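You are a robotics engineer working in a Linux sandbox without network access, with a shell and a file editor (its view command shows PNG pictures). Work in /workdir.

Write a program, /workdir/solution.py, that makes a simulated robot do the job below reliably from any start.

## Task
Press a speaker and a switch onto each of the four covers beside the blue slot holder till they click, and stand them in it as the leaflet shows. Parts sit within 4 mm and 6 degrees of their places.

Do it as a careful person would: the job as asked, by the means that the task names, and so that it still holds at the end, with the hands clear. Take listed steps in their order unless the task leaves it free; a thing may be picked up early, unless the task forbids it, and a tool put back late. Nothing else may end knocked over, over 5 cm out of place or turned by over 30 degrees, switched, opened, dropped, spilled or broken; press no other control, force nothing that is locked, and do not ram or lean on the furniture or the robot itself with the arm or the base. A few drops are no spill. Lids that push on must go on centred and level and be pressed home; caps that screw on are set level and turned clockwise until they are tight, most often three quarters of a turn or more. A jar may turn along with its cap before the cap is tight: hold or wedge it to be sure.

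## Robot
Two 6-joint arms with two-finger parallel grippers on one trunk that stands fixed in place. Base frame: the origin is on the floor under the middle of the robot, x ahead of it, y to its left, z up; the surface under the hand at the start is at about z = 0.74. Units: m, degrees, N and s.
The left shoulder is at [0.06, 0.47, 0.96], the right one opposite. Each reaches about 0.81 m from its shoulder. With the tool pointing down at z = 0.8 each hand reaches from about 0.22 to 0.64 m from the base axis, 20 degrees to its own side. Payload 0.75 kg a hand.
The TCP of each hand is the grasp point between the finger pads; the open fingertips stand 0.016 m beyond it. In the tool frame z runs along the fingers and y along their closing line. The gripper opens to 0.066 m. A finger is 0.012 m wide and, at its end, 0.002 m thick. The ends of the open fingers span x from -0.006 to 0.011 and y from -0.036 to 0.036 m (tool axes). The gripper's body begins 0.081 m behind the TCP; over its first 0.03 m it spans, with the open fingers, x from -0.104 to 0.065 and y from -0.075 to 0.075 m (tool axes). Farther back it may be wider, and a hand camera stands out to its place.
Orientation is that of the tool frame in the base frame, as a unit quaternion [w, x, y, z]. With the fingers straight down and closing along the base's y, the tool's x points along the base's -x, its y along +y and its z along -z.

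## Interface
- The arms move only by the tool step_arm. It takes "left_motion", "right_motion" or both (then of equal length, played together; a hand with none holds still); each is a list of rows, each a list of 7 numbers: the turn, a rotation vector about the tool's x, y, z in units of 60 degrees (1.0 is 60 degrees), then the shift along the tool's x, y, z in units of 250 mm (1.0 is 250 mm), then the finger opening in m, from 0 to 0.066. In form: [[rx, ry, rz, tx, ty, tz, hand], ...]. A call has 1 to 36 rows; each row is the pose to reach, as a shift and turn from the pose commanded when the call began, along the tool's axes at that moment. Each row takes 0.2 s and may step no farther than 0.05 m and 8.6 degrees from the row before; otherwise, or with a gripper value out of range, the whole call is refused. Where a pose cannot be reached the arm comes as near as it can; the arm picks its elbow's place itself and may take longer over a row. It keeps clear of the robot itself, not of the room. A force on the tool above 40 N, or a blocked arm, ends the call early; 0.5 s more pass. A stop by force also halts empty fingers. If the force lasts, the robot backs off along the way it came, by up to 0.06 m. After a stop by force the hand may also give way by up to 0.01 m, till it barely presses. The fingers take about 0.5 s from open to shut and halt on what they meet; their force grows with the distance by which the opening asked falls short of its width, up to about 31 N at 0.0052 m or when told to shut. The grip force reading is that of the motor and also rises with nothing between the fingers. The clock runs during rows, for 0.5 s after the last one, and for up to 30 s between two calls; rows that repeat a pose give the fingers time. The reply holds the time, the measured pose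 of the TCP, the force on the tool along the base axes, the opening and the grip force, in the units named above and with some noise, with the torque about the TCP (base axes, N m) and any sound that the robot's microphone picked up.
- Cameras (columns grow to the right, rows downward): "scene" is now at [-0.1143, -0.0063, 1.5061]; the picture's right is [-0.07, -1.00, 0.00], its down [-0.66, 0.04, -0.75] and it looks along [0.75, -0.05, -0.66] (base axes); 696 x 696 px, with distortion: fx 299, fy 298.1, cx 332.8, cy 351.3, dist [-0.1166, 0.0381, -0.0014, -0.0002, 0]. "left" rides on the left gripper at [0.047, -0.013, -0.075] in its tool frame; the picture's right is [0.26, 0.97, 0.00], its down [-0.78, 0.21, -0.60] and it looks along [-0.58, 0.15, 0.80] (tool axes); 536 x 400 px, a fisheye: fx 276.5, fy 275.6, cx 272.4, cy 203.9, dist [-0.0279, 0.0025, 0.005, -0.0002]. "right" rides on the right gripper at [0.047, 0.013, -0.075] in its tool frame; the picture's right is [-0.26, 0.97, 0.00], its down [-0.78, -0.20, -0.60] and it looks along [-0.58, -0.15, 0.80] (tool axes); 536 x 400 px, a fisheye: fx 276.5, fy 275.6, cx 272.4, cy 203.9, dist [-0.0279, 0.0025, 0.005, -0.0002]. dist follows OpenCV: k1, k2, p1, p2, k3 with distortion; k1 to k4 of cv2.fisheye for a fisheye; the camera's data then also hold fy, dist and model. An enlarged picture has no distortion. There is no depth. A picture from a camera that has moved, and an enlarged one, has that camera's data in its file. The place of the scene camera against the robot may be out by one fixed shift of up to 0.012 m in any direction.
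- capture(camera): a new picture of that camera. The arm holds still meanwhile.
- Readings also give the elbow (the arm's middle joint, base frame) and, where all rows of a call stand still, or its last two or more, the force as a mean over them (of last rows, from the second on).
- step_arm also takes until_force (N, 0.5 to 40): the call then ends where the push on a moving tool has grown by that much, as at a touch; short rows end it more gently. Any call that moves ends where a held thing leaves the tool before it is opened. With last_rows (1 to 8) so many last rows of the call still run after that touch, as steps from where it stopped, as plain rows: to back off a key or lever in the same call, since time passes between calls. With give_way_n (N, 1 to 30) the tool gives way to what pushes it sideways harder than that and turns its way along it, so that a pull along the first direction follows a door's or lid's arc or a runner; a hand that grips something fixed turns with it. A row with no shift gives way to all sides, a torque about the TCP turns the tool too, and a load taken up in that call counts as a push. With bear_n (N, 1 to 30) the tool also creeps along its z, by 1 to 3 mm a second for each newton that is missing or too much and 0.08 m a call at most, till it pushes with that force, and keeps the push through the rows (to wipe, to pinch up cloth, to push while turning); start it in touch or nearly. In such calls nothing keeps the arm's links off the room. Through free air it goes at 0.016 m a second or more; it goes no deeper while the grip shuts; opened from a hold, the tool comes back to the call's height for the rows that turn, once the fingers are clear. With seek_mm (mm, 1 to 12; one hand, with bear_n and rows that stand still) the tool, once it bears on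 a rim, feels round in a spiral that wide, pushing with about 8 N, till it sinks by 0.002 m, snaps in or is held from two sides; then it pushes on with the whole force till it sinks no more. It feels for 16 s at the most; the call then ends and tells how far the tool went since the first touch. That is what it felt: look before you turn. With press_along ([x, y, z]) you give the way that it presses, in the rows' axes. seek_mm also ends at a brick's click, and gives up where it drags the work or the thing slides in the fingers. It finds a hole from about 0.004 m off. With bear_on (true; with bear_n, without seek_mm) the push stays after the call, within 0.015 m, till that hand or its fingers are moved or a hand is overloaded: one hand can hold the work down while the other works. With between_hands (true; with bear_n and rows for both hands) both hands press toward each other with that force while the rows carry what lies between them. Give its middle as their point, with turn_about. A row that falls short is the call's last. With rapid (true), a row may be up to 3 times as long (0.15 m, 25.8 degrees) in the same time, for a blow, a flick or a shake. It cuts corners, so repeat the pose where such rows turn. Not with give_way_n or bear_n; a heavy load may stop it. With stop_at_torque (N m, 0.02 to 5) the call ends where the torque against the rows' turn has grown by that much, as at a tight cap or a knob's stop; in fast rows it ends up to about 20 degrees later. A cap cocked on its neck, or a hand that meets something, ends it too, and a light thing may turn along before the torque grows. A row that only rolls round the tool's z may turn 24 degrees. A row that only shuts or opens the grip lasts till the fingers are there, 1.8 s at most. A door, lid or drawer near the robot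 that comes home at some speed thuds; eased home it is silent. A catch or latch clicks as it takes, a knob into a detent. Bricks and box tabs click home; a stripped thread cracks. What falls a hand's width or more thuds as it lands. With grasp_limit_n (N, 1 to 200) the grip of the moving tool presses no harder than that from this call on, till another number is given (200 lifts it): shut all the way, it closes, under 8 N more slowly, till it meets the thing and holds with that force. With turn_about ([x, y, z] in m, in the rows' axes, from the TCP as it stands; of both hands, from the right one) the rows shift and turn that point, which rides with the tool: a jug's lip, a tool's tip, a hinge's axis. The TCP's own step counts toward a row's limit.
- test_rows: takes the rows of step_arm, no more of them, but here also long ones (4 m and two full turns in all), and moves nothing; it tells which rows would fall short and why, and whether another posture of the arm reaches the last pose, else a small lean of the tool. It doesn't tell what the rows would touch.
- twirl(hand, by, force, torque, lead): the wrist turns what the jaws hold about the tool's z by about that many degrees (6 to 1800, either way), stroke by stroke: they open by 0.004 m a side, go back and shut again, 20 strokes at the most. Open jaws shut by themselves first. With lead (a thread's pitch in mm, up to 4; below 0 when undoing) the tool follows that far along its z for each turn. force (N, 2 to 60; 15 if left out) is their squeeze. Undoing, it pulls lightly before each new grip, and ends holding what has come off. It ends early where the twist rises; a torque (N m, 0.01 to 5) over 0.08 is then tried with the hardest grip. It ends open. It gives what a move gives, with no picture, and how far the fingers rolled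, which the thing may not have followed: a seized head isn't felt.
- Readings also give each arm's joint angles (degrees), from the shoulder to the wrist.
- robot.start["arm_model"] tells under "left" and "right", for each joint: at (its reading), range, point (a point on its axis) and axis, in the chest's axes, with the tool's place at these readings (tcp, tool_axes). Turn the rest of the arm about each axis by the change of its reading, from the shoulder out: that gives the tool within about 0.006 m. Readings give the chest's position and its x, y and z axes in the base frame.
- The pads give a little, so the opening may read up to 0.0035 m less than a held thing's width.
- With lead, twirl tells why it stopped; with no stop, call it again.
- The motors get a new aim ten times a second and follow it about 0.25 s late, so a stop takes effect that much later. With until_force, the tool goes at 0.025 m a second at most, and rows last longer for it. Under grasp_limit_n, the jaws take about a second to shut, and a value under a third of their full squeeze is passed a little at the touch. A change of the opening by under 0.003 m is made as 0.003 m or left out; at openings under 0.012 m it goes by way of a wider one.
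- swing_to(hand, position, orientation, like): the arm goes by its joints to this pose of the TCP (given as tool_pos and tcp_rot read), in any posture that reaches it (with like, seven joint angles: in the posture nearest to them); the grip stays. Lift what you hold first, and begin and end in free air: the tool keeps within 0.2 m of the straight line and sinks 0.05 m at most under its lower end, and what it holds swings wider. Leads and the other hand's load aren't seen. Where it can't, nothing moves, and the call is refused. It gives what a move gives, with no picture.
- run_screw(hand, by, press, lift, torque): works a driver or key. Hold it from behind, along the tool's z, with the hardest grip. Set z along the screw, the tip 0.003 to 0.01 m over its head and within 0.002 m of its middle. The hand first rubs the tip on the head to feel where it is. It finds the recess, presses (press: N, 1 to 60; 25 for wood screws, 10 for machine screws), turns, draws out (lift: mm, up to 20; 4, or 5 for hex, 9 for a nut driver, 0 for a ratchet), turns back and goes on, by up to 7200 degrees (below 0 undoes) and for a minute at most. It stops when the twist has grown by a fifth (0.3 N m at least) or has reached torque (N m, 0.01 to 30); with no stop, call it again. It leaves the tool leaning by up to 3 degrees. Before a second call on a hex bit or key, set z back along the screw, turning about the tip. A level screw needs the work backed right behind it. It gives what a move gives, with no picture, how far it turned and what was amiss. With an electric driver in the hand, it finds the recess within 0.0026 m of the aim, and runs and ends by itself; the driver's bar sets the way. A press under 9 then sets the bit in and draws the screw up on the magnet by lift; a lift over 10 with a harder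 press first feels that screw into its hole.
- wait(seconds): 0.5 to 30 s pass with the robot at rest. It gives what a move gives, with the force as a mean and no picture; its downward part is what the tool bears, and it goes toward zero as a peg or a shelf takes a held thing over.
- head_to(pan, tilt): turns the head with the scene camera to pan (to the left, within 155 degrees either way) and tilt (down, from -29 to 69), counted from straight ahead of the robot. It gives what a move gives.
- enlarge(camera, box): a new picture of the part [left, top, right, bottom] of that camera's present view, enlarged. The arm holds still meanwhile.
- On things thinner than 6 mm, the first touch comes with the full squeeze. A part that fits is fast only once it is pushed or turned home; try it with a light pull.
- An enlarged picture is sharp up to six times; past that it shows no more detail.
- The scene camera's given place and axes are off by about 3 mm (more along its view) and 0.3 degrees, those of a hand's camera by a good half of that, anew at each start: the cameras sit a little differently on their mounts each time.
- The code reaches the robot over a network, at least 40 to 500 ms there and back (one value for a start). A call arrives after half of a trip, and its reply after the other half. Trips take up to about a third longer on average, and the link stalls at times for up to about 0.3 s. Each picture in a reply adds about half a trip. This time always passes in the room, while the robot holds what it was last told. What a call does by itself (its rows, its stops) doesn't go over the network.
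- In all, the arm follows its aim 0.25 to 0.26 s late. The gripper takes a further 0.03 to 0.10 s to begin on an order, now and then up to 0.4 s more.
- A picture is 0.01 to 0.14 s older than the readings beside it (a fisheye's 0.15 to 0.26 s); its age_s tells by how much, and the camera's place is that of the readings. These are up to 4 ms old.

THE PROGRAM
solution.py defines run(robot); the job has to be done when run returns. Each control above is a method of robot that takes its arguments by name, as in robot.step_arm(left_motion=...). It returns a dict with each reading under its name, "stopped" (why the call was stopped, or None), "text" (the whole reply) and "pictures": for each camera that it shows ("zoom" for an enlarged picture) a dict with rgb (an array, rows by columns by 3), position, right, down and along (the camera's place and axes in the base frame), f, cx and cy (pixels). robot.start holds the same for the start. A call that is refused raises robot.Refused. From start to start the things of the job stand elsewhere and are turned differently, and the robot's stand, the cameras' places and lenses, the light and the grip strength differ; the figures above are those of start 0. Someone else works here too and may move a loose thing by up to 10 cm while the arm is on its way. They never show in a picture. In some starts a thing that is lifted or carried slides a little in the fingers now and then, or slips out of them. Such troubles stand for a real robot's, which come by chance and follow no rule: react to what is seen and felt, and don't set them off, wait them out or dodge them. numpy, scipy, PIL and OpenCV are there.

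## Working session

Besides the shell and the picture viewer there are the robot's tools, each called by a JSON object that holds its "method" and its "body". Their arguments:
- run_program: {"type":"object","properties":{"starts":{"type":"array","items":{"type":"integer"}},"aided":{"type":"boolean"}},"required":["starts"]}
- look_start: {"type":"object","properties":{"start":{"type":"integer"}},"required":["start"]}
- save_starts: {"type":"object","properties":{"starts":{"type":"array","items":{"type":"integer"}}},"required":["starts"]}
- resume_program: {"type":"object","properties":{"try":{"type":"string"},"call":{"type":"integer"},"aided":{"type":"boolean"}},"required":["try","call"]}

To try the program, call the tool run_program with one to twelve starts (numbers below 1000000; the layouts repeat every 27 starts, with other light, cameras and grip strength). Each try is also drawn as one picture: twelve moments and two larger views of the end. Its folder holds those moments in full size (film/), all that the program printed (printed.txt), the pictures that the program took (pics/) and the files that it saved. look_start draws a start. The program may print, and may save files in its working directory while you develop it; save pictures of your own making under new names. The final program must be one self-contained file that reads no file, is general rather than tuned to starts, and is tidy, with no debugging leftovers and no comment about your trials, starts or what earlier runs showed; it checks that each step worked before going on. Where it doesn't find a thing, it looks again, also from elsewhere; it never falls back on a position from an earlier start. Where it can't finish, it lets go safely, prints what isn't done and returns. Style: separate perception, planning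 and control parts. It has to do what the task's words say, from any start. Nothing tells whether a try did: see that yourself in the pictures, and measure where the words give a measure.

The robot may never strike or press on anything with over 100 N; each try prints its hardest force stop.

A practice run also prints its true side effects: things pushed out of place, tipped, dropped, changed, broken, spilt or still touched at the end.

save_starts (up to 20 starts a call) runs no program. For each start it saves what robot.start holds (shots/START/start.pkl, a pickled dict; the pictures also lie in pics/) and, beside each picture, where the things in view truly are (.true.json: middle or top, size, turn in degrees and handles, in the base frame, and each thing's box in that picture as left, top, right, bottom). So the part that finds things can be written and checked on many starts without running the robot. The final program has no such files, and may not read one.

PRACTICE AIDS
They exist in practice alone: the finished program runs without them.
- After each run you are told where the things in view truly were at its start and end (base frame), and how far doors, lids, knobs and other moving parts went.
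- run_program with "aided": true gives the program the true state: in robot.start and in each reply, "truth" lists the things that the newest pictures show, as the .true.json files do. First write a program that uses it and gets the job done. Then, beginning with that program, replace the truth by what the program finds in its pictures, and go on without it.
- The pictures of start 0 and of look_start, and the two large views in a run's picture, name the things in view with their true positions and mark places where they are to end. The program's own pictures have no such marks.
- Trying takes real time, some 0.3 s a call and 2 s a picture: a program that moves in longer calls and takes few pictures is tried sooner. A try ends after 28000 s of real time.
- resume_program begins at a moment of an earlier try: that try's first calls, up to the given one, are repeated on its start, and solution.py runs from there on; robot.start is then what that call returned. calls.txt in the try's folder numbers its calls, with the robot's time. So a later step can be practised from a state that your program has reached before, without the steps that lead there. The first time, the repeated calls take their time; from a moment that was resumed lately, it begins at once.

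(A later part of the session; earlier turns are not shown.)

```bash
cd /workdir; cat src/c_models.py src/e_arm.py
```

```text
# ======================================================================================
# Perception, part 2: the shapes of the things.
# ======================================================================================

class Shape:
    """A body made of blocks (low corner, high corner and, if turned, a pose).

    Called with an eye's place it serves as a model: it gives the edges seen from there.
    """
    CORNERS = np.array(list(itertools.product((0, 1), repeat=3)))
    EDGES = [(a, a + b) for a in range(8) for b in (1, 2, 4) if not a & b]

    def __init__(self, blocks, spacing, least=3.0):
        self.solids, self.corners, edges, self.least = [], [], [], least
        for low, high, *T in blocks:
            T = T[0] if T else np.eye(4)
            corners = apply(T, np.where(self.CORNERS, high, low))
            self.solids.append(Solid.box(low, high).placed(T))
            self.corners.append(corners)
            edges += [segment(corners[a], corners[b], spacing) for a, b in self.EDGES
                      if np.linalg.norm(corners[a] - corners[b]) > 1.2 * spacing]
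        self.points, self.tangents = join(edges)

    def hides(self, eye, points):
        return np.any([solid.grown(-0.03).hides(eye, points) for solid in self.solids], 0)

    def __call__(self, eye):
        seen = ~self.hides(eye, self.points)
        return [(self.points[seen], self.tangents[seen], colour, 0, self.least)]

    def outline(self, eye, margin):
        """The edges with nothing of the body within `margin` on their outer side, running anticlockwise."""
        points, tangents = self(eye)[0][:2]
        outward = margin * unit(np.cross(points - eye, tangents))
        free = [~self.hides(eye, eye + 9 * (points + s * outward - eye))
                & ~self.hides(eye, eye + 9 * (points + 0.15 * s * outward - eye)) for s in (1, -1)]
        one_side = free[0] != free[1]
        return points[one_side], (tangents * np.where(free[0], 1, -1)[:, None])[one_side]


def rounded_outline(half, radius, spacing):
    parts = []
    for k, corner in enumerate([(1, 1), (-1, 1), (-1, -1), (1, -1)]):
        centre, out = np.r_[(half - radius) * corner, 0], turn(z=90 * k)[:3, 1]
        following = np.r_[(half - radius) * (-corner[1], corner[0]), 0]
        parts += [circle(centre, radius, 2, 90 * k, 90 * k + 90),
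                  segment(centre + radius * out, following + radius * out, spacing)]
    return join(parts)


def window(centre, half, spacing, z=0.0):
    corners = [np.r_[centre + np.array(half) * c, z] for c in [(1, 1), (1, -1), (-1, -1), (-1, 1)]]
    return join([segment(0.85 * a + 0.15 * b, 0.15 * a + 0.85 * b, spacing)
                 for a, b in zip(corners, corners[1:] + corners[:1])])


# Fingers, in the tool's frame: wedges that meet at their tips.
TIP = np.array([3.35, 0.0, 15.65])
TIP_WIDTH, TIP_THICKNESS = 9.9, 1.55


def finger_solids(opening):
    solids = []
    for s in (1, -1):
        normals = np.array([[0, 0, 1], [0, 0, -1], [1, 0, 0.19], [-1, 0, 0.35], [0, -s, -0.1], [0, s, 0.46]])
        inner = TIP + (0, s * opening / 2, 0)
        solids.append(Solid(normals, normals @ inner + (0, 97, TIP_WIDTH / 2, TIP_WIDTH / 2, 0, TIP_THICKNESS)))
    return solids


@functools.cache
def hand_points(opening):
    """Points on the fingers, the gripper's body and the camera."""
    points = [TIP + (x, s * y, -back) for back in (0, 2, 4, 7, 10, 14, 18, 23, 30, 40, 50, 65, 80)
              for x in np.linspace(-TIP_WIDTH / 2 - 0.35 * back, TIP_WIDTH / 2 + 0.19 * back, 5)
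              for y in (opening / 2 + 0.1 * back, opening / 2 + TIP_THICKNESS + 0.46 * back) for s in (1, -1)]
    points += itertools.product(np.linspace(-104, 65, 9), np.linspace(-75, 75, 8), (-81, -111))
    points += itertools.product((-104, -60, -20, 20, 65), (-40, 0, 40), (-140, -170))
    points += itertools.product((30, 65), (-30, 0, 30), (-60,))
    return np.array(points)


def fingers(opening):
    near, far = (TIP + (s * TIP_WIDTH / 2, opening / 2 - 0.1, 0) for s in (1, -1))
    outer = near + (0, TIP_THICKNESS, 0)
    points, tangents = join([segment(outer + np.array([0.19, 0.46, -1]) * 30, outer, 1.0),
                             segment(0.9 * near + 0.1 * far, 0.1 * near + 0.9 * far, 0.7),
                             segment(far, far + np.array([-0.35, 0.1, -1]) * 40, 1.5)])
    edges = join([(points * (1, s, 1), tangents * (s, 1, s)) for s in (1, -1)])
    return lambda eye: [(*edges, brightness, 1, 5.0)]


# Cover: origin under the middle of the plate, y toward the battery end, z toward the parts.
COVER_HALF = np.array([62.5, 75.0])
PLATE = 1.8
COVER_FOOT = np.array([0.0, -COVER_HALF[1], 0.0])
COVER_BLOCKS = [Solid.box((-58, 29, 0), (53, 48, 18.5)), Solid.box((-58, 48, 0), (54, 69.5, 18.5))]
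COVER_SLOT = np.array([45.1, -7.9])
COVER_POSTS = [(-36.5, 2), (7.5, 2), (-38.5, -40.5), (5.5, -40.5)]
SEATS = {"speaker": shift(36.1, 56, 16.3), "switch": shift(*COVER_SLOT, 5.0)}
COVER_TERMINALS = np.array([(49.9, 37.6, 20.1), (-1.0, 56.1, 20.1), (-54.9, 37.6, 20.1), (-54.9, 56.1, 20.1)])
COVER_OUTLINE = join([rounded_outline(COVER_HALF, 9.0, 3.0),
                      window(COVER_SLOT, (2.1, 5.4), 2.0), window((-36.1, 20.9), (4.3, 3.4), 2.0)])


def plate(eye):
    points, tangents = COVER_OUTLINE[0] + (0, 0, PLATE), COVER_OUTLINE[1]
    seen = ~np.any([block.hides(eye, points) for block in COVER_BLOCKS], 0)
    return points[seen], tangents[seen]


def terminals(eye):
    """The bright beads at the batteries' ends."""
    points, tangents = (apply(facing(eye - COVER_TERMINALS.mean(0)), ring) for ring in circle((0, 0, 0), 1.4, 8))
    return [(*join([(points + bead, tangents) for bead in COVER_TERMINALS]), weakest_colour, -1, 5.0)]


def lying_cover(eye):
    return [(*plate(eye), greenness, 1, 3.0)]


# Speaker: origin under its middle, z toward the magnet, the copper tab toward -y.
SPEAKER_RADIUS, SPEAKER_RIM, SPEAKER_HEIGHT = 11.45, 2.9, 5.8
SPEAKER_TAB = np.array([0.0, -9.1, 3.7])
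SPEAKER_SOLIDS = [Solid.disc((0, 0), SPEAKER_RADIUS, 0, SPEAKER_RIM), Solid.disc((0, 0), 7.0, 0, SPEAKER_HEIGHT)]


def speaker(eye):
    foot, rim, magnet = (circle((0, 0, z), radius, 60) for z, radius in
                         ((0, SPEAKER_RADIUS), (SPEAKER_RIM, SPEAKER_RADIUS), (SPEAKER_HEIGHT, 6.8)))
    points, tangents = join([foot, rim, magnet, window(SPEAKER_TAB[:2], (4.7, 1.4), 0.5, SPEAKER_TAB[2])])
    seen = ~np.any([solid.grown(-0.3).hides(eye, points) for solid in SPEAKER_SOLIDS], 0)
    return [(points[seen], tangents[seen], colour, 0, 3.0)]


# Switch: origin in the middle of the flange's knob side, z toward the pins, the knob toward -y.
SWITCH_HALF = np.array([3.45, 13.7])
SWITCH_BLOCKS = [((-3.25, -13.7, 0), (3.25, 13.7, 0.6)), ((-3.45, -8.6, 0.2), (3.45, 8.6, 5.95)),
                 ((-3.3, -8.45, 5.95), (3.3, 8.45, 6.75)), ((-1.8, -4.5, -4.25), (1.8, -0.75, 0))]
SWITCH_PIN_TIPS = np.array([(x, y, 10.3) for x in (-1.45, 1.45) for y in (-6.1, -2.03, 2.03, 6.1)])
SWITCH = Shape(SWITCH_BLOCKS + [(tip - (0.2, 0.4, 3.55), tip + (0.2, 0.4, 0)) for tip in SWITCH_PIN_TIPS], 0.7)
SWITCH_BODY = Shape(SWITCH_BLOCKS, 0.7)
SWITCH_KNOB = np.array([0.0, -2.7, -2.8])
SWITCH_MIDDLE = np.array([0.0, 0.0, 3.0])
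SWITCH_HOLES = [join([circle((0, y, z), 1.1, 10) for y in (-11.1, 11.1)]) for z in (-0.01, 0.61)]
SWITCH_FACE = join([SWITCH_HOLES[0], window((0, 0), (2.0, 5.2), 0.7, -0.01)])
SWITCH_BACK = join([SWITCH_HOLES[1]] + [window(tip[:2], (0.2, 0.4), 0.7, 10.31) for tip in SWITCH_PIN_TIPS]
                   + [window((x, y), (0.52, 0.8), 0.5, 7.0) for x in (-2.97, 2.97) for y in (-6.85, 0, 6.85)])


def switch(eye):
    """Seen from steeply above, the pins' sides don't show against the copper between them."""
    rise = unit(eye)[2]
    points, tangents = SWITCH_BACK if rise > 0 else SWITCH_FACE
    seen = ~SWITCH.hides(eye, points) & (abs(rise) > 0.25) & ((points[:, 2] < 1) | (rise > 0.6))
    body = (SWITCH_BODY if rise > 0.8 else SWITCH)(eye)[0][:2]
    return [(*distinct(*join([body, (points[seen], tangents[seen])]), eye, 0.7), colour, 0, 2.0)]


def seated_parts(eye, kinds=tuple(SEATS), every=2):
    """The edges of the parts on a cover, in its frame."""
    return [(apply(SEATS[kind], points[::every]), tangents[::every], *how) for kind in kinds
            for points, tangents, *how in {"speaker": speaker, "switch": switch}[kind](eye - SEATS[kind][:3, 3])]


def raised_cover(eye, kinds=tuple(SEATS)):
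    """A cover off the table, before any background."""
    return [(*plate(eye), strongest_colour, 1, 2.5)] + terminals(eye) + seated_parts(eye, kinds, 4)


# Holder: origin on the table under its middle, the label toward -y. A slot's origin is the middle of its floor.
HOLDER_HALF, HOLDER_TOP = np.array([71.9, 89.5]), 2.9
HOLDER_LABEL = np.array([0.0, -86.0, HOLDER_TOP])
SLOTS = [shift(0, -71.65 + 45 * k, HOLDER_TOP) @ turn(x=-11.8) for k in range(4)]
STANDS = [slot @ shift(0, 1.5, COVER_HALF[1] + 3.5) @ turn(x=90) for slot in SLOTS[::-1]]
SETTLING = shift(*COVER_FOOT + (0, 0, 1.5)) @ turn(x=-3.2) @ shift(*-COVER_FOOT)
HOLDER = Shape([((*-HOLDER_HALF, 0), (*HOLDER_HALF, HOLDER_TOP)),
                (HOLDER_LABEL - (20, 3.5, 0.01), HOLDER_LABEL + (20, 3.5, 0.01))]
               + [((-67.9, 2, 0), (67.9, 6.95, 36.1), slot) for slot in SLOTS]
               + [((-67.9, -7.2, -2), (67.9, -6.2, 23.9), slot) for slot in SLOTS], 5.0)


def holder_outline(eye):
    return [(*HOLDER.outline(eye, 3.0), blueness, -1, 3.0)]


# Parts board: origin on the table under its middle, the speakers' pedestals toward +y.
BOARD_HALF, BOARD_TOP = np.array([72.0, 43.0]), 6.0
BOARD_COLUMNS = (-54, -18, 18, 54)
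PEDESTALS = [shift(x, 22, 13) for x in BOARD_COLUMNS]
BOARD = Shape([((*-BOARD_HALF, 0), (*BOARD_HALF, BOARD_TOP))]
              + [((x - 4, y - 4, BOARD_TOP), (x + 4, y + 4, 14)) for x in BOARD_COLUMNS for y in (-30.5, -9.5)], 2.0)


def block(low, high):
    return np.where(Shape.CORNERS, high, low).astype(float)


COVER_FACE = np.array([(x, y, 0) for x in np.linspace(-57, 57, 11) for y in np.linspace(-69.5, 69.5, 14)])
FOOTPRINT = np.vstack([rounded_outline(COVER_HALF, 9.0, 7.0)[0], COVER_FACE])
PLATE_TILES = [FOOTPRINT[(np.abs(FOOTPRINT - (x, y, 0)) < (27, 31, 1)).all(1)]
               for x in (-42, 0, 42) for y in (-50, 0, 50)]

# The room that each kind of thing takes, as the corners of convex bodies; a glint is a switch seen from afar.
HULLS = {
    "cover": [np.vstack([tile, tile + (0, 0, PLATE)]) for tile in PLATE_TILES]
    + [block((-60, 29.5, 0), (54, 65, 18.5)), circle((36.1, 56, 22), 14, 12)[0],
       block((41.5, -21.6, 0), (48.6, 5.8, 15.3))] + [circle((x, y, 10), 3.5, 8)[0] for x, y in COVER_POSTS],
    "speaker": [np.vstack([circle((0, 0, z), SPEAKER_RADIUS, 12)[0] for z in (0, SPEAKER_RIM)]),
                circle((0, 0, SPEAKER_HEIGHT), 7.0, 12)[0]],
    "switch": [block(*corners) for corners in SWITCH_BLOCKS] + [block((-1.7, -6.5, 6.75), (1.7, 6.5, 10.3))],
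    "glint": [circle((0, 0, 4), 14, 12)[0]],
    "holder": HOLDER.corners,
    "board": BOARD.corners + [circle(T[:3, 3], 9, 12)[0] for T in PEDESTALS],
}


# ======================================================================================
# Control: one arm with its gripper and camera. Poses are true ones, not those of the readings.
# ======================================================================================

class Trouble(Exception):
    """A step did not work."""


class Stopped(Trouble):
    """A move was ended early by the robot."""


OPEN = 66.0
REST = np.array([0.0, -14.0, 124.0, 0.0, 70.0, 0.0])
STIFFNESS = np.array([43.0, 284.0, 284.0, 10.4, 37.0, 10.4])     # of the joints, N m per radian


class Arm:
    def __init__(self, robot, side):
        self.robot, self.side = robot, side
        self.sign = 1 if side == "left" else -1
        self.chain = Chain(robot.start["arm_model"][side], robot.start["chest position"])
        self.shoulder = self.chain.shoulder
        self.offsets, self.base = np.zeros(6), np.eye(4)
        self.held, self.grasp, self.snapped = None, None, False
        self.read(robot.start)
        self.lens = View(robot.start["pictures"][side])
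        self.mount = inv(self.tool) @ self.lens.T
        self.command, self.asked_opening = self.q.copy(), self.opening

    # ---- readings

    def read(self, reply):
        """Takes in a reply; the tool's pose in it sharpens the rounded joint angles."""
        def value(name):
            return np.array(reply[f"{self.side}_{name}"], float)

        q, T = value("joint angles")[Chain.USED], pose(from_quaternion(value("tcp_rot")), 1000 * value("tool_pos"))
        reached, J = self.chain.jacobian(q)
        error = np.r_[T[:3, 3] - reached[:3, 3], rotvec(T[:3, :3] @ reached[:3, :3].T)]
        self.q = q + np.linalg.solve(J.T @ J + 4 * np.eye(6), J.T @ error)
        self.opening = 1000 * float(value("opening"))
        self.force = value("mean force" if f"{self.side}_mean force" in reply else "ft_force")
        self.snapped |= "snap" in str(reply.get("heard"))

    def place(self, q):
        return self.base @ self.chain.forward(q + self.offsets)

    @property
    def tool(self):
        return self.place(self.q)

    @property
    def load(self):
        """The pose of the thing held."""
        return self.tool @ inv(self.grasp)

    @property
    def fingers(self):
        return [solid.grown(0.5).placed(self.tool) for solid in finger_solids(self.opening)]

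    @property
    def parked(self):
        return np.abs(self.q - REST).max() < 3

    def bearing(self, point):
        return np.degrees(np.arctan2(point[1] - self.shoulder[1], point[0] - self.shoulder[0]))

    def look(self, point, span):
        """An enlarged picture, about `span` mm wide at that point."""
        self.lens.T = self.tool @ self.mount
        size = np.array(self.lens.rgb.shape[1::-1])
        half = min(self.lens.f[0] * span / 2 / np.linalg.norm(point - self.lens.eye), size[1] / 2)
        middle = np.clip(self.lens.pixels(np.asarray(point, float)), half, size - half)
        box = [int(a) for a in np.r_[middle - half, middle + half]]
        view = View(self.robot.enlarge(camera=self.side, box=box)["pictures"]["zoom"])
        view.T, view.screens = self.tool @ self.mount, self.fingers
        return view

    # ---- kinematics

    def solve(self, T, near):
        q = self.chain.inverse(inv(self.base) @ T, near + self.offsets)
        return None if q is None else q - self.offsets

    def posture(self, T):
        """The joint angles for a pose, well away from a straight elbow or wrist; None if there are none."""
        q = self.chain.posture(inv(self.base) @ T)
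        if q is None or q[2] < 30 or q[4] < 15 or abs(q[3]) > 150 or self.chain.room(q - self.offsets) < 4:
            return None
        return q - self.offsets

    def line(self, T, q, pace):
        """Joint angles along the straight line from the posture q to the pose T."""
        start, path = self.place(q), []
        distance, angle = gap(start, T)
        for t in easing(max(distance / pace, angle * 3 / pace)):
            q = self.solve(blend(start, T, t), q)
            if q is None or self.chain.room(q) < 1:
                raise Trouble(f"the {self.side} arm cannot reach {T[:3, 3].round()}")
            path.append(q)
        return path

    def sweep(self, goal, q, pace):
        """Joint angles evenly from the posture q to the posture `goal`."""
        distance = gap(self.place(q), self.place(goal))[0]
        return [q + t * (goal - q) for t in easing(max(distance / pace, np.abs(goal - q).max() * 3 / pace))]

    @staticmethod
    def play_of(q):
        """How far the command must lie from a joint to move it backward and forward."""
        return (np.array([-0.15, -1.85 - 0.023 * q[1], -0.55 - 0.006 * q[1], -0.1, -0.1, -0.05]),
                np.array([0.16, -0.17, 0.0, 0.1, 0.1, 0.05]))

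    def slack(self, q):
        """The command under which the joints rest at q with no strain."""
        return q + np.mean(self.play_of(q), 0)

    # ---- moves

    def call(self, control, **arguments):
        try:
            reply = control(**arguments)
        except self.robot.Refused as refusal:
            raise Trouble(f"{self.side} arm: {refusal}") from None
        self.read(reply)
        return reply

    def send(self, commands, **options):
        """Plays joint commands as rows."""
        fine, opening = [self.command], min(self.asked_opening, OPEN) / 1000
        for command in commands:
            distance, angle = gap(self.chain.forward(fine[-1]), self.chain.forward(command))
            fine += list(np.linspace(fine[-1], command, 2 + int(max(distance / 110, angle / 20)))[1:])
        for first in range(1, len(fine), 36):
            origin = inv(self.chain.forward(self.command))
            poses = [origin @ self.chain.forward(c) for c in fine[first:first + 36]]
            rows = [[float(a) for a in np.r_[rotvec(T) / 60, T[:3, 3] / 250, opening]] for T in poses]
            rapid = (np.array([gap(a, b) for a, b in zip([np.eye(4)] + poses, poses)]) > (48, 8.3)).any()
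            reply = self.call(self.robot.step_arm, **{f"{self.side}_motion": rows}, rapid=bool(rapid), **options)
            self.command = fine[first:first + 36][-1]
            if reply["stopped"]:
                self.command = self.q.copy()
                raise Stopped(f"{self.side} arm: {reply['stopped']}")
            if any("out of reach" in remark for remark in reply):
                self.swing(self.q)

    def lead(self, path):
        """Commands that make the joints follow a path in spite of their friction."""
        commands, command, before = [], self.command, self.q
        for k, q in enumerate(path):
            low, high = self.play_of(q)
            way = np.sign(q - before) * (np.abs(q - before) > 0.01)
            ahead = np.where(way > 0, high, low)
            taken_up = np.where(way != 0, before + ahead, command)
            if k == 0 and np.abs(taken_up - command).max() > 0.8:
                commands.append(taken_up)
            command, before = np.where(way != 0, q + ahead, command), q
            commands.append(command)
        return commands

    def follow(self, path):
        self.send(self.lead(path))

    def move(self, *poses, pace=35):
        """Along straight lines through the poses, `pace` mm a row at most."""
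        path = [self.q]
        for T in poses:
            path += self.line(T, path[-1], pace)
        self.follow(path[1:])

    def travel(self, postures, pace=50):
        """By the joints through the postures."""
        path = [self.q]
        for q in postures:
            if np.abs(q - path[-1]).max() > 0.2:
                path += self.sweep(q, path[-1], pace)
        self.follow(path[1:])
        self.check_arrival(self.place(postures[-1]))

    def check_arrival(self, T):
        if gap(self.tool, T)[0] > 11:
            self.swing(self.q)
            raise Trouble(f"the {self.side} arm does not get to {T[:3, 3].round()}")

    def pause(self):
        self.call(self.robot.wait, seconds=0.5)

    def swing(self, q):
        """To a posture by the robot's own joint move, which also makes the commanded pose known."""
        command = self.slack(q)
        aimed = self.chain.forward(command)
        self.call(self.robot.swing_to, hand=self.side, position=[float(a) for a in aimed[:3, 3] / 1000],
                  orientation=to_quaternion(aimed), like=[float(a) for a in np.insert(q, 2, 0)])
        self.command = command

    def before(self, T, point=TIP, way=None, cant=3):
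        """The pose from which to approach the pose T: set back, and canted so that no joint sticks on the way."""
        way, pivot = T[:3, 2] if way is None else way, apply(T, point)
        return pose(rot(apply(turn(z=self.bearing(pivot)), (cant, -cant, 0))), pivot - 12 * way) @ shift(*-pivot) @ T

    def settle(self, T):
        """Moves straight to a pose and takes the strain off the joints, which would else creep on."""
        path = self.line(T, self.q, 17)
        commands = self.lead(path)
        self.send(commands + [commands[-1], self.slack(path[-1])])

    def gets_to(self, T, across, along, point=TIP, way=None, cant=3):
        """Comes to a pose along a way, and anew while a point of the tool ends farther off than allowed."""
        way, aimed = T[:3, 2] if way is None else way, T
        for attempt in range(5):
            if not alike(self.tool, self.before(aimed, point, way, cant), (4, 2.5)):
                self.move(self.before(aimed, point, way, cant), pace=25)
            self.settle(aimed)
            error = apply(self.tool, point) - apply(T, point)
            miss = max(abs(error @ way) / along, np.linalg.norm(np.cross(error, way)) / across)
            if miss < 1 + 0.15 * attempt or np.linalg.norm(error) > 8:
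                break
            aimed = shift(*-np.clip(error / 2, -1, 1)) @ aimed
        return np.linalg.norm(error) < max(across, along) + 1.5

    def approach(self, T, *allowed, **how):
        if not self.gets_to(T, *allowed, **how):
            raise Trouble(f"the {self.side} hand is held up short of {T[:3, 3].round()}")

    def push(self, force):
        """What must be added to the command for the soft joints to bear down with that force."""
        return np.degrees(np.degrees(-force * self.chain.jacobian(self.q)[1][2]) / 1000 / STIFFNESS)

    def drag(self, T, force):
        """Along a straight line to the pose, bearing down with that force."""
        self.send([command + self.push(force) for command in self.lead([self.q] + self.line(T, self.q, 10))])

    def press(self, force):
        """Presses straight down on what the hand touches, and eases off; tells whether something snapped."""
        touching, self.snapped = self.slack(self.q), False
        touching[1] = self.q[1] + self.play_of(self.q)[1][1]
        self.send([touching + self.push(force * share) for share in (0.1, 0.2, 0.4, 0.7, 1, 1, 1)])
        self.send([self.slack(self.q)])
        return self.snapped

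    def press_home(self, force, width):
        """Presses down while feeling round for the seat, `width` mm at most; tells whether something snapped."""
        along = [float(a) for a in -self.chain.forward(self.command)[2, :3]]
        self.snapped = False
        with contextlib.suppress(Stopped):
            self.send([self.command] * 3, bear_n=force, seek_mm=width, press_along=along)
        self.command = self.q.copy()
        return self.snapped

    def grip(self, opening, limit=200):
        self.asked_opening = opening
        self.send([self.command], grasp_limit_n=limit)

    def let_go(self, opening):
        self.held = None
        self.grip(opening)


def easing(rows):
    """Fractions of a way that takes about so many rows at full pace, with a gentle start and end."""
    count = int(np.ceil(rows))
    if rows < 0.15:
        return np.ones(1)
    speeds = np.r_[0.4, np.ones(count), 0.45, 0.12]
    return np.cumsum(speeds) / speeds.sum()


class Head:
    """The camera on the robot's head, set once to look at the table."""

    def __init__(self, robot):
        self.robot, self.shift = robot, np.eye(4)
        robot.head_to(pan=0, tilt=52)
        self.whole = View(robot.capture(camera="scene")["pictures"]["scene"])

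    def look(self, point, span):
        """An enlarged picture, about `span` mm wide at that point."""
        middle = self.whole.pixels(np.asarray(point, float))
        half = self.whole.f[0] * span / 2 / np.linalg.norm(point - self.whole.eye)
        box = [int(a) for a in np.r_[middle - half, middle + half]]
        view = View(self.robot.enlarge(camera="scene", box=box)["pictures"]["zoom"])
        view.T = self.shift @ view.T
        return view
```

```bash
cd /workdir; cat src/b_vision.py; cat dev/harness.py; cat dev/x41.py
```

```text
# ======================================================================================
# Perception, part 1: cameras and the fitting of edge models to pictures.
# ======================================================================================

class View:
    """A picture with its lens and the pose T of its camera."""

    def __init__(self, data):
        self.rgb = np.asarray(data["rgb"], np.float32)[..., :3]
        self.f = np.array([data["f"], data.get("fy", data["f"])], float)
        self.c = np.array([data["cx"], data["cy"]], float) - 0.5
        self.lens = data.get("model")
        self.dist = np.array(data.get("dist", []), float)
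        axes = square_up(np.array([data["right"], data["down"], data["along"]]).T)
        self.T = pose(axes, 1000 * np.array(data["position"], float))
        self.screens = []

    @property
    def eye(self):
        return self.T[:3, 3]

    def pixels(self, points):
        X = apply(inv(self.T), points)
        if self.lens == "fisheye":
            r = np.hypot(X[..., 0], X[..., 1]) + 1e-9
            t = np.arctan2(r, X[..., 2])
            xy = X[..., :2] * (t * np.polyval(np.r_[self.dist[::-1], 1], t * t) / r)[..., None]
        else:
            xy = X[..., :2] / np.maximum(X[..., 2:], 0.1)
            if self.dist.any():
                k1, k2, p1, p2, k3 = self.dist
                x, y = xy[..., 0], xy[..., 1]
                r2 = x * x + y * y
                g = 1 + r2 * (k1 + r2 * (k2 + r2 * k3))
                xy = np.stack([x * g + 2 * p1 * x * y + p2 * (r2 + 2 * x * x),
                               y * g + p1 * (r2 + 2 * y * y) + 2 * p2 * x * y], -1)
        return xy * self.f + self.c

    def rays(self, pixels):
        """Directions through the pixels of a picture without distortion."""
        xy = (np.asarray(pixels, float) - self.c) / self.f
        return unit(np.concatenate([xy, np.ones_like(xy[..., :1])], -1)) @ self.T[:3, :3].T

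    def on_level(self, pixels, z):
        rays = self.rays(pixels)
        return self.eye + rays * (z - self.eye[2]) / rays[..., 2:]

    def shows(self, points, border=3):
        """Which points lie in the picture with none of the screens before them."""
        uv = self.pixels(points)
        seen = ((uv > border) & (uv < np.array(self.rgb.shape[1::-1]) - 1 - border)).all(-1)
        seen &= apply(inv(self.T), points)[..., 2] > 5
        for screen in self.screens:
            seen &= ~screen.hides(self.eye, points)
        return seen

    def colours(self, pixels):
        return np.stack([sample(self.rgb[..., k], pixels) for k in range(3)], -1)

    def rectified(self, T, xs, ys):
        """The picture as it lies on the xy plane of the pose T."""
        grid = np.stack(np.broadcast_arrays(xs[None, :], ys[:, None], 0.0), -1)
        uv = self.pixels(apply(T, grid)).astype(np.float32)
        return cv2.remap(self.rgb, uv[..., 0], uv[..., 1], cv2.INTER_LINEAR)


def sample(image, pixels):
    return map_coordinates(image, [pixels[..., 1], pixels[..., 0]], order=1, mode="nearest")


class Solid:
    """A convex body: all points with normals . point <= offsets."""

    def __init__(self, normals, offsets):
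        self.normals, self.offsets = np.asarray(normals, float), np.asarray(offsets, float)

    @staticmethod
    def box(low, high):
        return Solid(np.vstack([np.eye(3), -np.eye(3)]), np.r_[high, -np.asarray(low, float)])

    @staticmethod
    def disc(centre, radius, z0, z1):
        normals = circle((0, 0, 0), 1.0, 16)[0]
        return Solid(np.vstack([normals, [0, 0, 1], [0, 0, -1]]), np.r_[normals[:, :2] @ centre + radius, z1, -z0])

    def placed(self, T):
        normals = self.normals @ T[:3, :3].T
        return Solid(normals, self.offsets + normals @ T[:3, 3])

    def grown(self, by):
        return Solid(self.normals, self.offsets + by * np.linalg.norm(self.normals, axis=1))

    def distance(self, points):
        return ((points @ self.normals.T - self.offsets) / np.linalg.norm(self.normals, axis=1)).max(-1)

    def span(self, eye, directions):
        """Where the rays enter and leave the body, in lengths of their directions."""
        speed = directions @ self.normals.T
        t = (self.offsets - self.normals @ eye) / np.where(np.abs(speed) < 1e-9, 1e-9, speed)
        return np.where(speed <= -1e-9, t, 0).max(-1), np.where(speed > -1e-9, t, 1e9).min(-1)

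    def hides(self, eye, points):
        enter, leave = self.span(eye, points - eye)
        return enter < np.minimum(leave, 1)


def segment(a, b, spacing):
    a, b = np.asarray(a, float), np.asarray(b, float)
    n = max(1, round(np.linalg.norm(b - a) / spacing))
    return a + (b - a) * ((np.arange(n) + 0.5) / n)[:, None], np.tile(unit(b - a), (n, 1))


def circle(centre, radius, n, start=0.0, end=360.0):
    a = np.radians(start + (end - start) * (np.arange(n) + 0.5) / n)
    return (centre + radius * np.c_[np.cos(a), np.sin(a), 0 * a],
            np.c_[-np.sin(a), np.cos(a), 0 * a] * np.sign(end - start))


def join(parts):
    return tuple(np.vstack(column) for column in zip(*parts))


def distinct(points, tangents, eye, spacing):
    """The edge points that neither run toward the eye nor fall on another edge as seen from there."""
    axes = facing(eye)[:3, :2] @ (1, 1j)
    at, along = points @ axes * np.linalg.norm(eye) / np.linalg.norm(points - eye, axis=1), tangents @ axes
    kept = np.flatnonzero(np.abs(along) > 0.3)
    at, length, along = at[kept], np.abs(along[kept]), along[kept] / np.abs(along[kept])
    apart = (at[None] - at[:, None]) / along[:, None]
    same = ((np.abs(apart.imag) < 0.3 * spacing) & (np.abs(apart.real) < 0.6 * spacing * length[:, None])
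            & (np.abs((along[None] / along[:, None]).imag) < 0.5))
    kept = kept[~np.triu(same, 1).any(0)]
    return points[kept], tangents[kept]


def greenness(rgb):
    return rgb[..., 1:2] - 0.75 * rgb[..., 0:1]


def blueness(rgb):
    return 200 * (rgb[..., 2:3] - rgb[..., 1:2]) / (rgb[..., 2:3] + rgb[..., 1:2] + 10)


def brightness(rgb):
    return rgb.mean(-1, keepdims=True)


def strongest_colour(rgb):
    return rgb.max(-1, keepdims=True)


def weakest_colour(rgb):
    return rgb.min(-1, keepdims=True)


def colour(rgb):
    return rgb / np.sqrt(3)


def find_edges(view, points, tangents, reach, offset, channel=colour, polarity=0, least=4.0):
    """Looks across each model edge for the strongest step in the picture.

    Polarity +1 asks for a rise toward the outside of an outline that runs anticlockwise.
    Gives the pixels found, the directions across the edges, and the steps (0 where none).
    """
    uv = view.pixels(points) + offset
    along = unit(view.pixels(points + 0.05 * tangents) + offset - uv)
    across = np.c_[-along[:, 1], along[:, 0]]
    steps = np.arange(-reach - 3, reach + 3.01, 0.5)
    lines = uv[:, None] + steps[:, None] * across[:, None]
    profile = channel(np.mean([view.colours(lines + s * along[:, None]) for s in (-1.3, 0, 1.3)], 0))
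    slope = 2 * gaussian_filter1d(profile, 2, axis=1, order=1, mode="nearest")
    slope = polarity * slope[..., 0] if polarity else np.linalg.norm(slope, axis=-1)
    peaks = (slope[:, 6:-6] >= slope[:, 5:-7]) & (slope[:, 6:-6] >= slope[:, 7:-5])
    merit = np.sqrt(np.maximum(slope[:, 6:-6], 0)) * peaks * (1 - 0.6 * (steps[6:-6] / reach) ** 2)
    rows, best = np.arange(len(uv)), merit.argmax(1) + 6
    a, b, c = (slope[rows, best + k] for k in (-1, 0, 1))
    found = steps[best] + 0.25 * np.clip((a - c) / np.minimum(a - 2 * b + c, -1e-9), -1, 1)
    return uv + found[:, None] * across, across, b * (merit.max(1) > 0) * (b > least)


def edge_directions(image, faint=3.0):
    """The direction across the edge at each pixel, as a complex number of twice the angle and of length 0 to 1."""
    gx, gy = (cv2.Sobel(np.float32(image), cv2.CV_32F, *d, scale=0.125) for d in ((1, 0), (0, 1)))
    doubled = np.atleast_3d((gx + 1j * gy) ** 2).sum(-1)
    return np.complex64(doubled / (np.abs(doubled) + faint ** 2))


class EdgeMap:
    """The directions of a view's edges, blurred to `grain` pixels, for sliding a model over them."""

    def __init__(self, view, grain, channel=colour):
        self.view, self.grain = view, max(1.0, grain)
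        image = channel(cv2.GaussianBlur(view.rgb, (0, 0), 0.5 * self.grain))
        self.directions = edge_directions(cv2.resize(image, None, fx=1 / self.grain, fy=1 / self.grain))

    def agreement(self, model, T, poses):
        """How well the model's edges, as seen at the pose T, agree with the picture at each of the poses."""
        view, directions = self.view, np.pad(self.directions, 1)
        points, tangents = join([group[:2] for group in model(apply(inv(T), view.eye))])
        seen = view.shows(apply(T, points))
        uv, ahead = (view.pixels(apply_each(poses, p[seen])) for p in (points, points + 0.05 * tangents))
        u, v = np.moveaxis(np.int32((uv + 0.5) / self.grain + 1), -1, 0)
        found = directions[np.clip(v, 0, directions.shape[0] - 1), np.clip(u, 0, directions.shape[1] - 1)]
        return -((unit(ahead - uv) @ (1, -1j)) ** 2 * found).real.sum(1)

    def slide(self, model, T, reach):
        """Shifts the pose across the line of sight by up to `reach` mm to where the model's edges agree best.

        Gives the agreement (1 at the most) and that pose.
        """
        view = self.view
        points, tangents = join([group[:2] for group in model(apply(inv(T), view.eye))])
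        points, tangents = apply(T, points), tangents @ T[:3, :3].T
        seen = view.shows(points)
        if seen.sum() < 10:
            return 0.0, T
        uv = view.pixels(points[seen])
        along = unit(view.pixels(points[seen] + 0.05 * tangents[seen]) - uv) @ (1, 1j)
        scale = view.f[0] / self.grain / apply(inv(view.T), T[:3, 3])[2]
        n = int(np.ceil(reach * scale))
        windows = sliding_window_view(np.pad(self.directions, n + 1), (2 * n + 1, 2 * n + 1))
        u, v = np.int32((uv + 0.5) / self.grain + 1).T
        scores = -np.tensordot(np.complex64(along.conj() ** 2), windows[v, u], 1).real / len(u)
        row, column = np.unravel_index(scores.argmax(), scores.shape)
        return float(scores.max()), shift(*view.T[:3, :2] @ (column - n, row - n) / scale) @ T


def facing(direction):
    """A turn that takes z to the direction."""
    z = unit(np.asarray(direction, float))
    x = unit(np.cross((0.01, 0.02, 1) if abs(z[2]) < 0.9 else (1, 0, 0), z))
    return pose(np.c_[x, np.cross(z, x), z])


class Templates:
    """The edges of a small model as seen from all sides, for finding it however it lies."""

    def __init__(self, model, middle, radius, grain, sides=220, rolls=32):
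        self.grain, self.half = grain, int(radius / grain) + 1
        self.poses, cells, values = [], [], []
        for k in range(sides):
            z, a = (2 * k + 1) / sides - 1, 2.39996 * k
            side = inv(facing((np.sqrt(1 - z * z) * np.cos(a), np.sqrt(1 - z * z) * np.sin(a), z))) @ shift(*-middle)
            points, tangents = join([group[:2] for group in model(apply(inv(side), (0, 0, -140)))])
            points, tangents = apply(side, points)[:, :2] @ (1, 1j), (tangents @ side[:3, :3].T)[:, :2] @ (1, 1j)
            weights = -(tangents.conj() / (np.abs(tangents) + 1e-6)) ** 2 * np.abs(tangents)
            weights /= np.abs(weights).sum() ** 0.6 * 100 ** 0.4
            for roll in np.arange(rolls) * 360 / rolls:
                spin = np.exp(1j * np.radians(roll))
                at = np.round(points * spin / grain) + self.half * (1 + 1j)
                self.poses.append(turn(z=roll) @ side)
                cells.append(np.int32(at.imag * (2 * self.half + 1) + at.real))
                values.append(np.complex64(weights / spin ** 2))
        self.matrix = csr_matrix((np.concatenate(values), np.concatenate(cells), np.cumsum([0, *map(len, cells)])),
                                 (len(cells), (2 * self.half + 1) ** 2))

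    def search(self, view, point, reach, count):
        """The likeliest poses whose middle lies within `reach` mm of the point, unlike one another."""
        n, plane = int(reach / self.grain), shift(*point) @ facing(point - view.eye)
        fine = np.arange(-3 * (n + self.half) - 1, 3 * (n + self.half) + 2) * self.grain / 3
        image = cv2.GaussianBlur(colour(view.rectified(plane, fine, fine)), (0, 0), 1.2)[1::3, 1::3]
        windows = sliding_window_view(edge_directions(image), (2 * n + 1, 2 * n + 1)).reshape(-1, (2 * n + 1) ** 2)
        scores = (self.matrix @ windows).real
        rows, columns = self.grain * (np.array(np.divmod(scores.argmax(1), 2 * n + 1)) - n)
        return unlike((plane @ shift(columns[k], rows[k]) @ self.poses[k]
                       for k in np.argsort(-scores.max(1))[:40 * count]), count, (3, 22))


class Matches:
    """Edges of a model at the pose T, matched to one view.

    A model is a function of the eye's place that gives groups of
    (points, tangents, channel, polarity, least step), all in the model's frame.
    """

    def __init__(self, view, model, T, reach, offset):
        self.view, self.looked = view, 0
        found = [(np.zeros((0, 3)), np.zeros((0, 2)), np.zeros((0, 2)))]
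        for points, tangents, *how in model(apply(inv(T), view.eye)):
            seen = view.shows(apply(T, points))
            if seen.any():
                pixels, across, steps = find_edges(view, apply(T, points[seen]), tangents[seen] @ T[:3, :3].T,
                                                   reach, offset, *how)
                found.append((points[seen][steps > 0], pixels[steps > 0], across[steps > 0]))
                self.looked += seen.sum()
        self.points, self.pixels, self.across = join(found)

    def errors(self, T, offset):
        return ((self.view.pixels(apply(T, self.points)) + offset - self.pixels) * self.across).sum(1)


class Fit:
    """The pose T that brings a model's edges onto those in the views.

    `slack` tells how far the pose may lie from the guess, in mm along and degrees about the model's
    axes; `reaches` are the widths of the searches, and `play` how far each view may be off, in pixels.
    """

    def __init__(self, views, model, guess, slack, reaches, play=0.0):
        slack = np.asarray(slack, float)
        x = np.zeros(6 + 2 * len(views))
        for reach in reaches:
            offsets = play * x[6:].reshape(-1, 2)
            self.matches = [Matches(view, model, guess @ step(x[:6] * slack), reach, offset)
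                            for view, offset in zip(views, offsets)]

            def errors(x):
                T = guess @ step(x[:6] * slack)
                return np.concatenate([m.errors(T, play * own) for m, own in zip(self.matches, x[6:].reshape(-1, 2))])

            scale = max(0.3, reach / 5)
            for _ in range(4):
                e = errors(x)
                J = np.stack([(errors(x + 1e-3 * d) - e) * 1e3 for d in np.eye(len(x))], 1)
                weights = 1 / (scale ** 2 + e ** 2) / 4
                normal = J.T @ (J * weights[:, None]) + np.eye(len(x))
                x = x - np.linalg.solve(normal, J.T @ (e * weights) + x)
        self.T, self.offsets = guess @ step(x[:6] * slack), play * x[6:].reshape(-1, 2)
        self.hits = int((np.abs(errors(x)) < 0.7).sum())
        self.share = self.hits / max(1, sum(m.looked for m in self.matches))
        self.covariance = np.linalg.inv(normal)[:6, :6] * np.outer(slack, slack)


import pickle,os,json,time,traceback,sys
np.set_printoptions(precision=2,suppress=True,linewidth=250)
def startno(): return int(os.getcwd().split('start')[-1])
LOG=[]; _out=open('log.txt','a'); CALLS=[0]; NOW=[0]; VIEWS={}; VERB=True
_print=print
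def say(*a):
    _print('[%d %.0fs]'%(CALLS[0],NOW[0]),*[('%.2f'%x if isinstance(x,float) else x) for x in a],file=_out,flush=True)
class Abort(BaseException): pass
T0=[None]; LIMIT=dict(time=1300,troubles=5,set_downs=5); COUNT=dict(troubles=0,set_downs=0)
def count(k):
    COUNT[k]+=1
    if COUNT[k]>LIMIT[k]: raise Abort(k)
class Spy:
    def __init__(s,robot): s._r=robot; s.start=robot.start; s.Refused=robot.Refused
    def __getattr__(s,n):
        f=getattr(s._r,n)
        def g(**k):
            try: r=f(**k)
            except s.Refused as e: CALLS[0]+=1; say('REFUSED',n,e); raise
            CALLS[0]+=1; NOW[0]=r.get('time',NOW[0]); s.last=r
            if T0[0] is None: T0[0]=NOW[0]
            if NOW[0]-T0[0]>LIMIT['time']: raise Abort('time')
            if r.get('stopped'): say('STOP',r['stopped'][:160])
            if 'short' in r['text']: say('SHORT',[(k,v) for k,v in r.items() if 'short' in k or 'short' in str(v) and k!='text'])
            if 'heard' in r['text']: say('SOUND',r.get('heard'))
            if n=='enlarge':
                d=dict(r['pictures']['zoom']); cv2.imwrite('v%d.png'%CALLS[0],d.pop('rgb')[:,:,::-1]); VIEWS[CALLS[0]]=dict(data=d)
            return r
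        return g
_follow=Arm.follow
def _f(s,path):
    _follow(s,path)
    if len(path): d=s.tool; g=s.place(path[-1]); say('  go',s.side,g[:3,3].round(),'err',(apply(d,TIP)-apply(g,TIP)).round(1),rotvec(d@inv(g)).round(1),'q',s.q.round())
Arm.follow=_f
def near(robot,p,n=1):
    t=robot.last.get('truth')
    if t:
        t=t['things'] if isinstance(t,dict) else t
        for x in sorted([x for x in t if 'centre' in x],key=lambda x:np.linalg.norm(np.array(x['centre'])*1000-p))[:n]: say('     TRUE',x['name'],np.array(x['centre'])*1000,x.get('yaw'),x.get('tilt'),x.get('foot_top_z'))
_look=Arm.look
def _l(s,p,span):
    v=_look(s,p,span); v.call=CALLS[0]; VIEWS[CALLS[0]].update(T=v.T.copy(),tool=s.tool,o=s.opening,h=s.side,p=np.array(p),q=s.q.copy(),fits=[]); near(s.robot,p); return v
Arm.look=_l
_hlook=Head.look
def _hl(s,p,span):
    v=_hlook(s,p,span); v.call=CALLS[0]; VIEWS[CALLS[0]].update(T=v.T.copy(),h='scene',p=np.array(p),fits=[]); span<200 and near(s.robot,p,3); return v
Head.look=_hl
_locate=locate
def locate(view,model,guesses,*a,**k):
    f=_locate(view,model,guesses,*a,**k); g=guesses[len(guesses)//2]
    say('   fit',view.call,model.__name__,float(f.share),f.hits,'off',unstep(inv(g)@f.T).round(1)); VIEWS[view.call]['fits'].append((model.__name__,f.T,g)); return f
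_frc=fit_raised_cover
def fit_raised_cover(view,T,*a):
    f=_frc(view,T,*a)
    if f: say('   fit',view.call,'raised',float(f.share),f.hits,'off',unstep(inv(T)@f.T).round(1)); VIEWS[view.call]['fits'].append(('raised_cover',f.T,T))
    else: say('   fit',view.call,'raised NONE'); VIEWS[view.call]['fits'].append(('raised_cover',T,T))
    return f
_ffc=fit_fallen_cover
def fit_fallen_cover(views,G,*a):
    f=_ffc(views,G,*a); T=f.T if f else G[0]
    say('   fit',[v.call for v in views],'fallen',*((float(f.share),f.hits) if f else ['NONE']),apply(T,(0,0,9)).round(),'yaw %d slope %d'%(yaw_of(T),slope(T)),'off',unstep(inv(G[0])@T).round(1))
    for v in views: VIEWS[v.call]['fits'].append(('raised_cover',T,G[0]))
    return f
_fsw=fit_switch
def fit_switch(view,T,*a):
    f=_fsw(view,T,*a)
    if f: say('   fit',view.call,'switch',float(f.share),f.hits,'off',unstep(inv(T)@f.T).round(1),'tilt %.0f'%angle_between(f.T[:3,2],UP)); VIEWS[view.call]['fits'].append(('switch',f.T,T))
    else: say('   fit',view.call,'switch NONE'); VIEWS[view.call]['fits'].append(('switch',T,T))
    return f
_settle=Scene.settle
def _se(s,part,views):
    B=[b.T for b in s.boards]; z=part.at[2]; _settle(s,part,views); say('   settle %.1f'%(part.at[2]-z),*[unstep(inv(T)@b.T).round(1) for T,b in zip(B,s.boards)])
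Scene.settle=_se
def print(*a):
    say('PRINT',*a)
    if 'Trying' in a[0]: count('troubles')
_sd=Job.set_down
def _sd2(s,*a): count('set_downs'); return _sd(s,*a)
Job.set_down=_sd2
_find=SwitchFinder.find
def _fi(s,views,p,r):
    f=_find(s,views,p,r); say('   find',views[0].call,views[1].call,float(f.share),f.hits,apply(f.T,SWITCH_MIDDLE)-p,'z',f.T[:3,2],'y',f.T[:3,1],'knob',float(knob_shows(views,f.T)))
    for v in views: VIEWS[v.call]['fits'].append(('switch',f.T,f.T))
    return f
SwitchFinder.find=_fi
def brief(x):
    if isinstance(x,np.ndarray): return '<%s %d>'%(x[:3,3].round(1),yaw_of(x)) if x.shape==(4,4) else str(x.round(1))
    if isinstance(x,Arm): return x.side
    if isinstance(x,Thing): return x.kind+brief(x.T)
    if isinstance(x,Grasp): return 'G(w%g o%g t%d c%.1f)'%(x.width,x.opening,tilt(x.T),x.cost)
    if isinstance(x,(list,tuple)): return '('+' '.join(map(brief,x))+')'
    if isinstance(x,np.bool_): return str(x)
    if isinstance(x,float): return '%.2f'%x
    return str(x) if isinstance(x,(str,int,bool,type(None))) else type(x).__name__
def traced(f,name,args=True):
    def g(*a,**k):
        if args: say(name,*map(brief,a[1:]))
        t=time.process_time(); r=f(*a,**k)
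        if r is not None or not args: say(name,'->',brief(r),'cpu %.1f'%(time.process_time()-t))
        return r
    return g
for _n_ in 'rescue take lay take_cover drag_cover stand_cover lower_into measure_standing slide_standing find_knob examine come_to set_down hand_over fit_part recover'.split():
    if hasattr(Job,_n_): setattr(Job,_n_,traced(getattr(Job,_n_),_n_.upper()))
for _n_ in 'plan_next_cover plan_picking plan_freeing plan_nudge'.split(): globals()[_n_]=traced(globals()[_n_],_n_,False)
_grip=Arm.grip
def _g(s,*a): p=s.tool[:3,3]; _grip(s,*a); say('  grip',s.side,a,'->',float(s.opening),'sag',(s.tool[:3,3]-p).round(1))
Arm.grip=_g
_press=Arm.press_home
def _p(s,*a):
    T=s.load; r=_press(s,*a); say('  press',s.side,r,unstep(inv(T)@s.load).round(1)); return r
Arm.press_home=_p
_pr=Arm.press
def _p2(s,*a):
    T=s.load; send=s.send
    def sd(*a,**k): send(*a,**k); say('    pushed',unstep(inv(T)@s.load).round(1),'F',s.force,s.snapped)
    s.send=sd
    try: r=_pr(s,*a)
    finally: del s.send
    say('  PUSH',s.side,r); return r
Arm.press=_p2
_set=Arm.settle
def _st(s,T): _set(s,T); say('    settle',s.side,(apply(s.tool,TIP)-apply(T,TIP)).round(1),'F',s.force)
Arm.settle=_st
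_app=Arm.gets_to
def _ap(s,T,a,b,point=TIP,way=None,**k):
    c=CALLS[0]; r=_app(s,T,a,b,point,way,**k); e=apply(s.tool,point)-apply(T,point); say('   approach',s.side,a,b,'calls',CALLS[0]-c,'err',e.round(1),'own',(inv(s.load)[:3,:3]@e).round(1) if s.held else ''); return r
Arm.gets_to=_ap
_survey=Job.survey
def _su(s):
    _survey(s); c=s.scene; say('SURVEY',s.standing,s.fitted,brief(c.covers),brief(c.boards),'speakers',*[p.at.round() for p in c.speakers],'switches',*[p.at.round() for p in c.switches])
Job.survey=_su
def keeping(n):
    f=getattr(Job,n)
    def g(s,*a):
        keep(s,'k%d'%CALLS[0],(n,a)); return f(s,*a)
    setattr(Job,n,g)
for _n_ in 'advance fit_part stand_cover'.split(): keeping(_n_)
def register():
    import types; m=types.ModuleType(__name__); m.__dict__.update(globals()); sys.modules[__name__]=m
def keep(job,name,what=None):
    register(); t=time.process_time()
    st={k:v for k,v in job.__dict__.items() if k not in('arms','left','right','calibration','head','finder','dbg')}
    pickle.dump((CALLS[0],st,[{k:v for k,v in a.__dict__.items() if k not in('robot','lens','chain')} for a in job.arms],{k:v for k,v in job.head.__dict__.items() if k!='robot'},START[0],what),open(name+'.pkl','wb')); say('kept',name,what and what[0]); dump()
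def restore(robot,f):
    register()
    n,st,arms,head,start,what=pickle.load(open('/workdir/runs/'+f+'.pkl','rb')); robot.start=START[0]=start; job=Job.__new__(Job); job.__dict__.update(st); CALLS[0]=n
    job.left,job.right=job.arms=[Arm(robot,s) for s in SIDES]; job.head=Head.__new__(Head); job.head.__dict__.update(head,robot=robot); job.finder=SwitchFinder()
    for a,d in zip(job.arms,arms): a.__dict__.update(d)
    return job,what
START=[None]
def dump(): pickle.dump(VIEWS,open('log.pkl','wb'))
_run=globals().get('run')
def run(robot):
    robot=Spy(robot); START[0]=robot.start
    try: experiment(robot)
    except Abort as e: say('PRINT ABORT',str(e))
    except Exception: say(traceback.format_exc()); _print(traceback.format_exc()[-120:])
    finally: dump(); say('END cpu',time.process_time())
def truth(name): return [t for t in json.load(open('/workdir/shots/%d/pics/000_scene.true.json'%(startno()%27)))['things'] if name in t['name']]
DROP=[]
_follow2=Arm.follow
def _f2(s,path):
    if DROP and s.held and DROP[0](s,path) is not None:
        fr=DROP.pop(0)(s,path); c=s.lead(path); n=max(1,int(round(fr*len(c)))); c=c[:n+1]
        step=s.robot.step_arm; o=s.opening
        def call(control,**k):
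            rows=k[s.side+'_motion']
            for r in rows[-2:]: r[6]=min(66,o+14)/1000
            return Arm.call(s,control,**k)
        s.call=call
        try: s.send(c)
        finally: del s.call
        say('XXX DROP',s.held.kind,'fr %.2f'%fr,n,len(path),brief(s.load),'tilt %.0f'%angle_between(s.load[:3,2],UP)); s.asked_opening=0; s.send([s.command])
        raise Stopped('provoked: the held thing left the tool')
    return _follow2(s,path)
Arm.follow=_f2
# every small part is dropped once somewhere on its way
LIMIT.update(troubles=13,time=2000,set_downs=9)
rng=np.random.default_rng(startno()+200)
_tk=Job.take; DONE=set()
def tk(self,arm,thing,grasp,limit):
    key=(self.standing,thing.kind)
    if thing.kind!='cover' and key not in DONE:
        DONE.add(key); skip=[rng.choice(3,p=(.25,.55,.2))]; fr=rng.uniform(.35,1)
        def when(s,path):
            if s.held.kind=='cover': return None
            if skip[0]<=0: return fr
            skip[0]-=1
        DROP[:]=[when]
    return _tk(self,arm,thing,grasp,limit)
Job.take=tk
_rec=Job.recover
def rec(self):
    _rec(self); self.head.look(apply(self.holder,(60,-170,0)),450)
    t=self.left.robot.last['truth']
    for x in (t['things'] if isinstance(t,dict) else t):
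        if 'centre' in x and ('speaker' in x['name'] or 'switch' in x['name']) and x['centre'][2]<.8: say('  LIES',x['name'],np.array(x['centre'])*1000,x.get('yaw'),x.get('tilt'))
Job.recover=rec
_work=Job.work
def experiment(robot): _run(robot)
```

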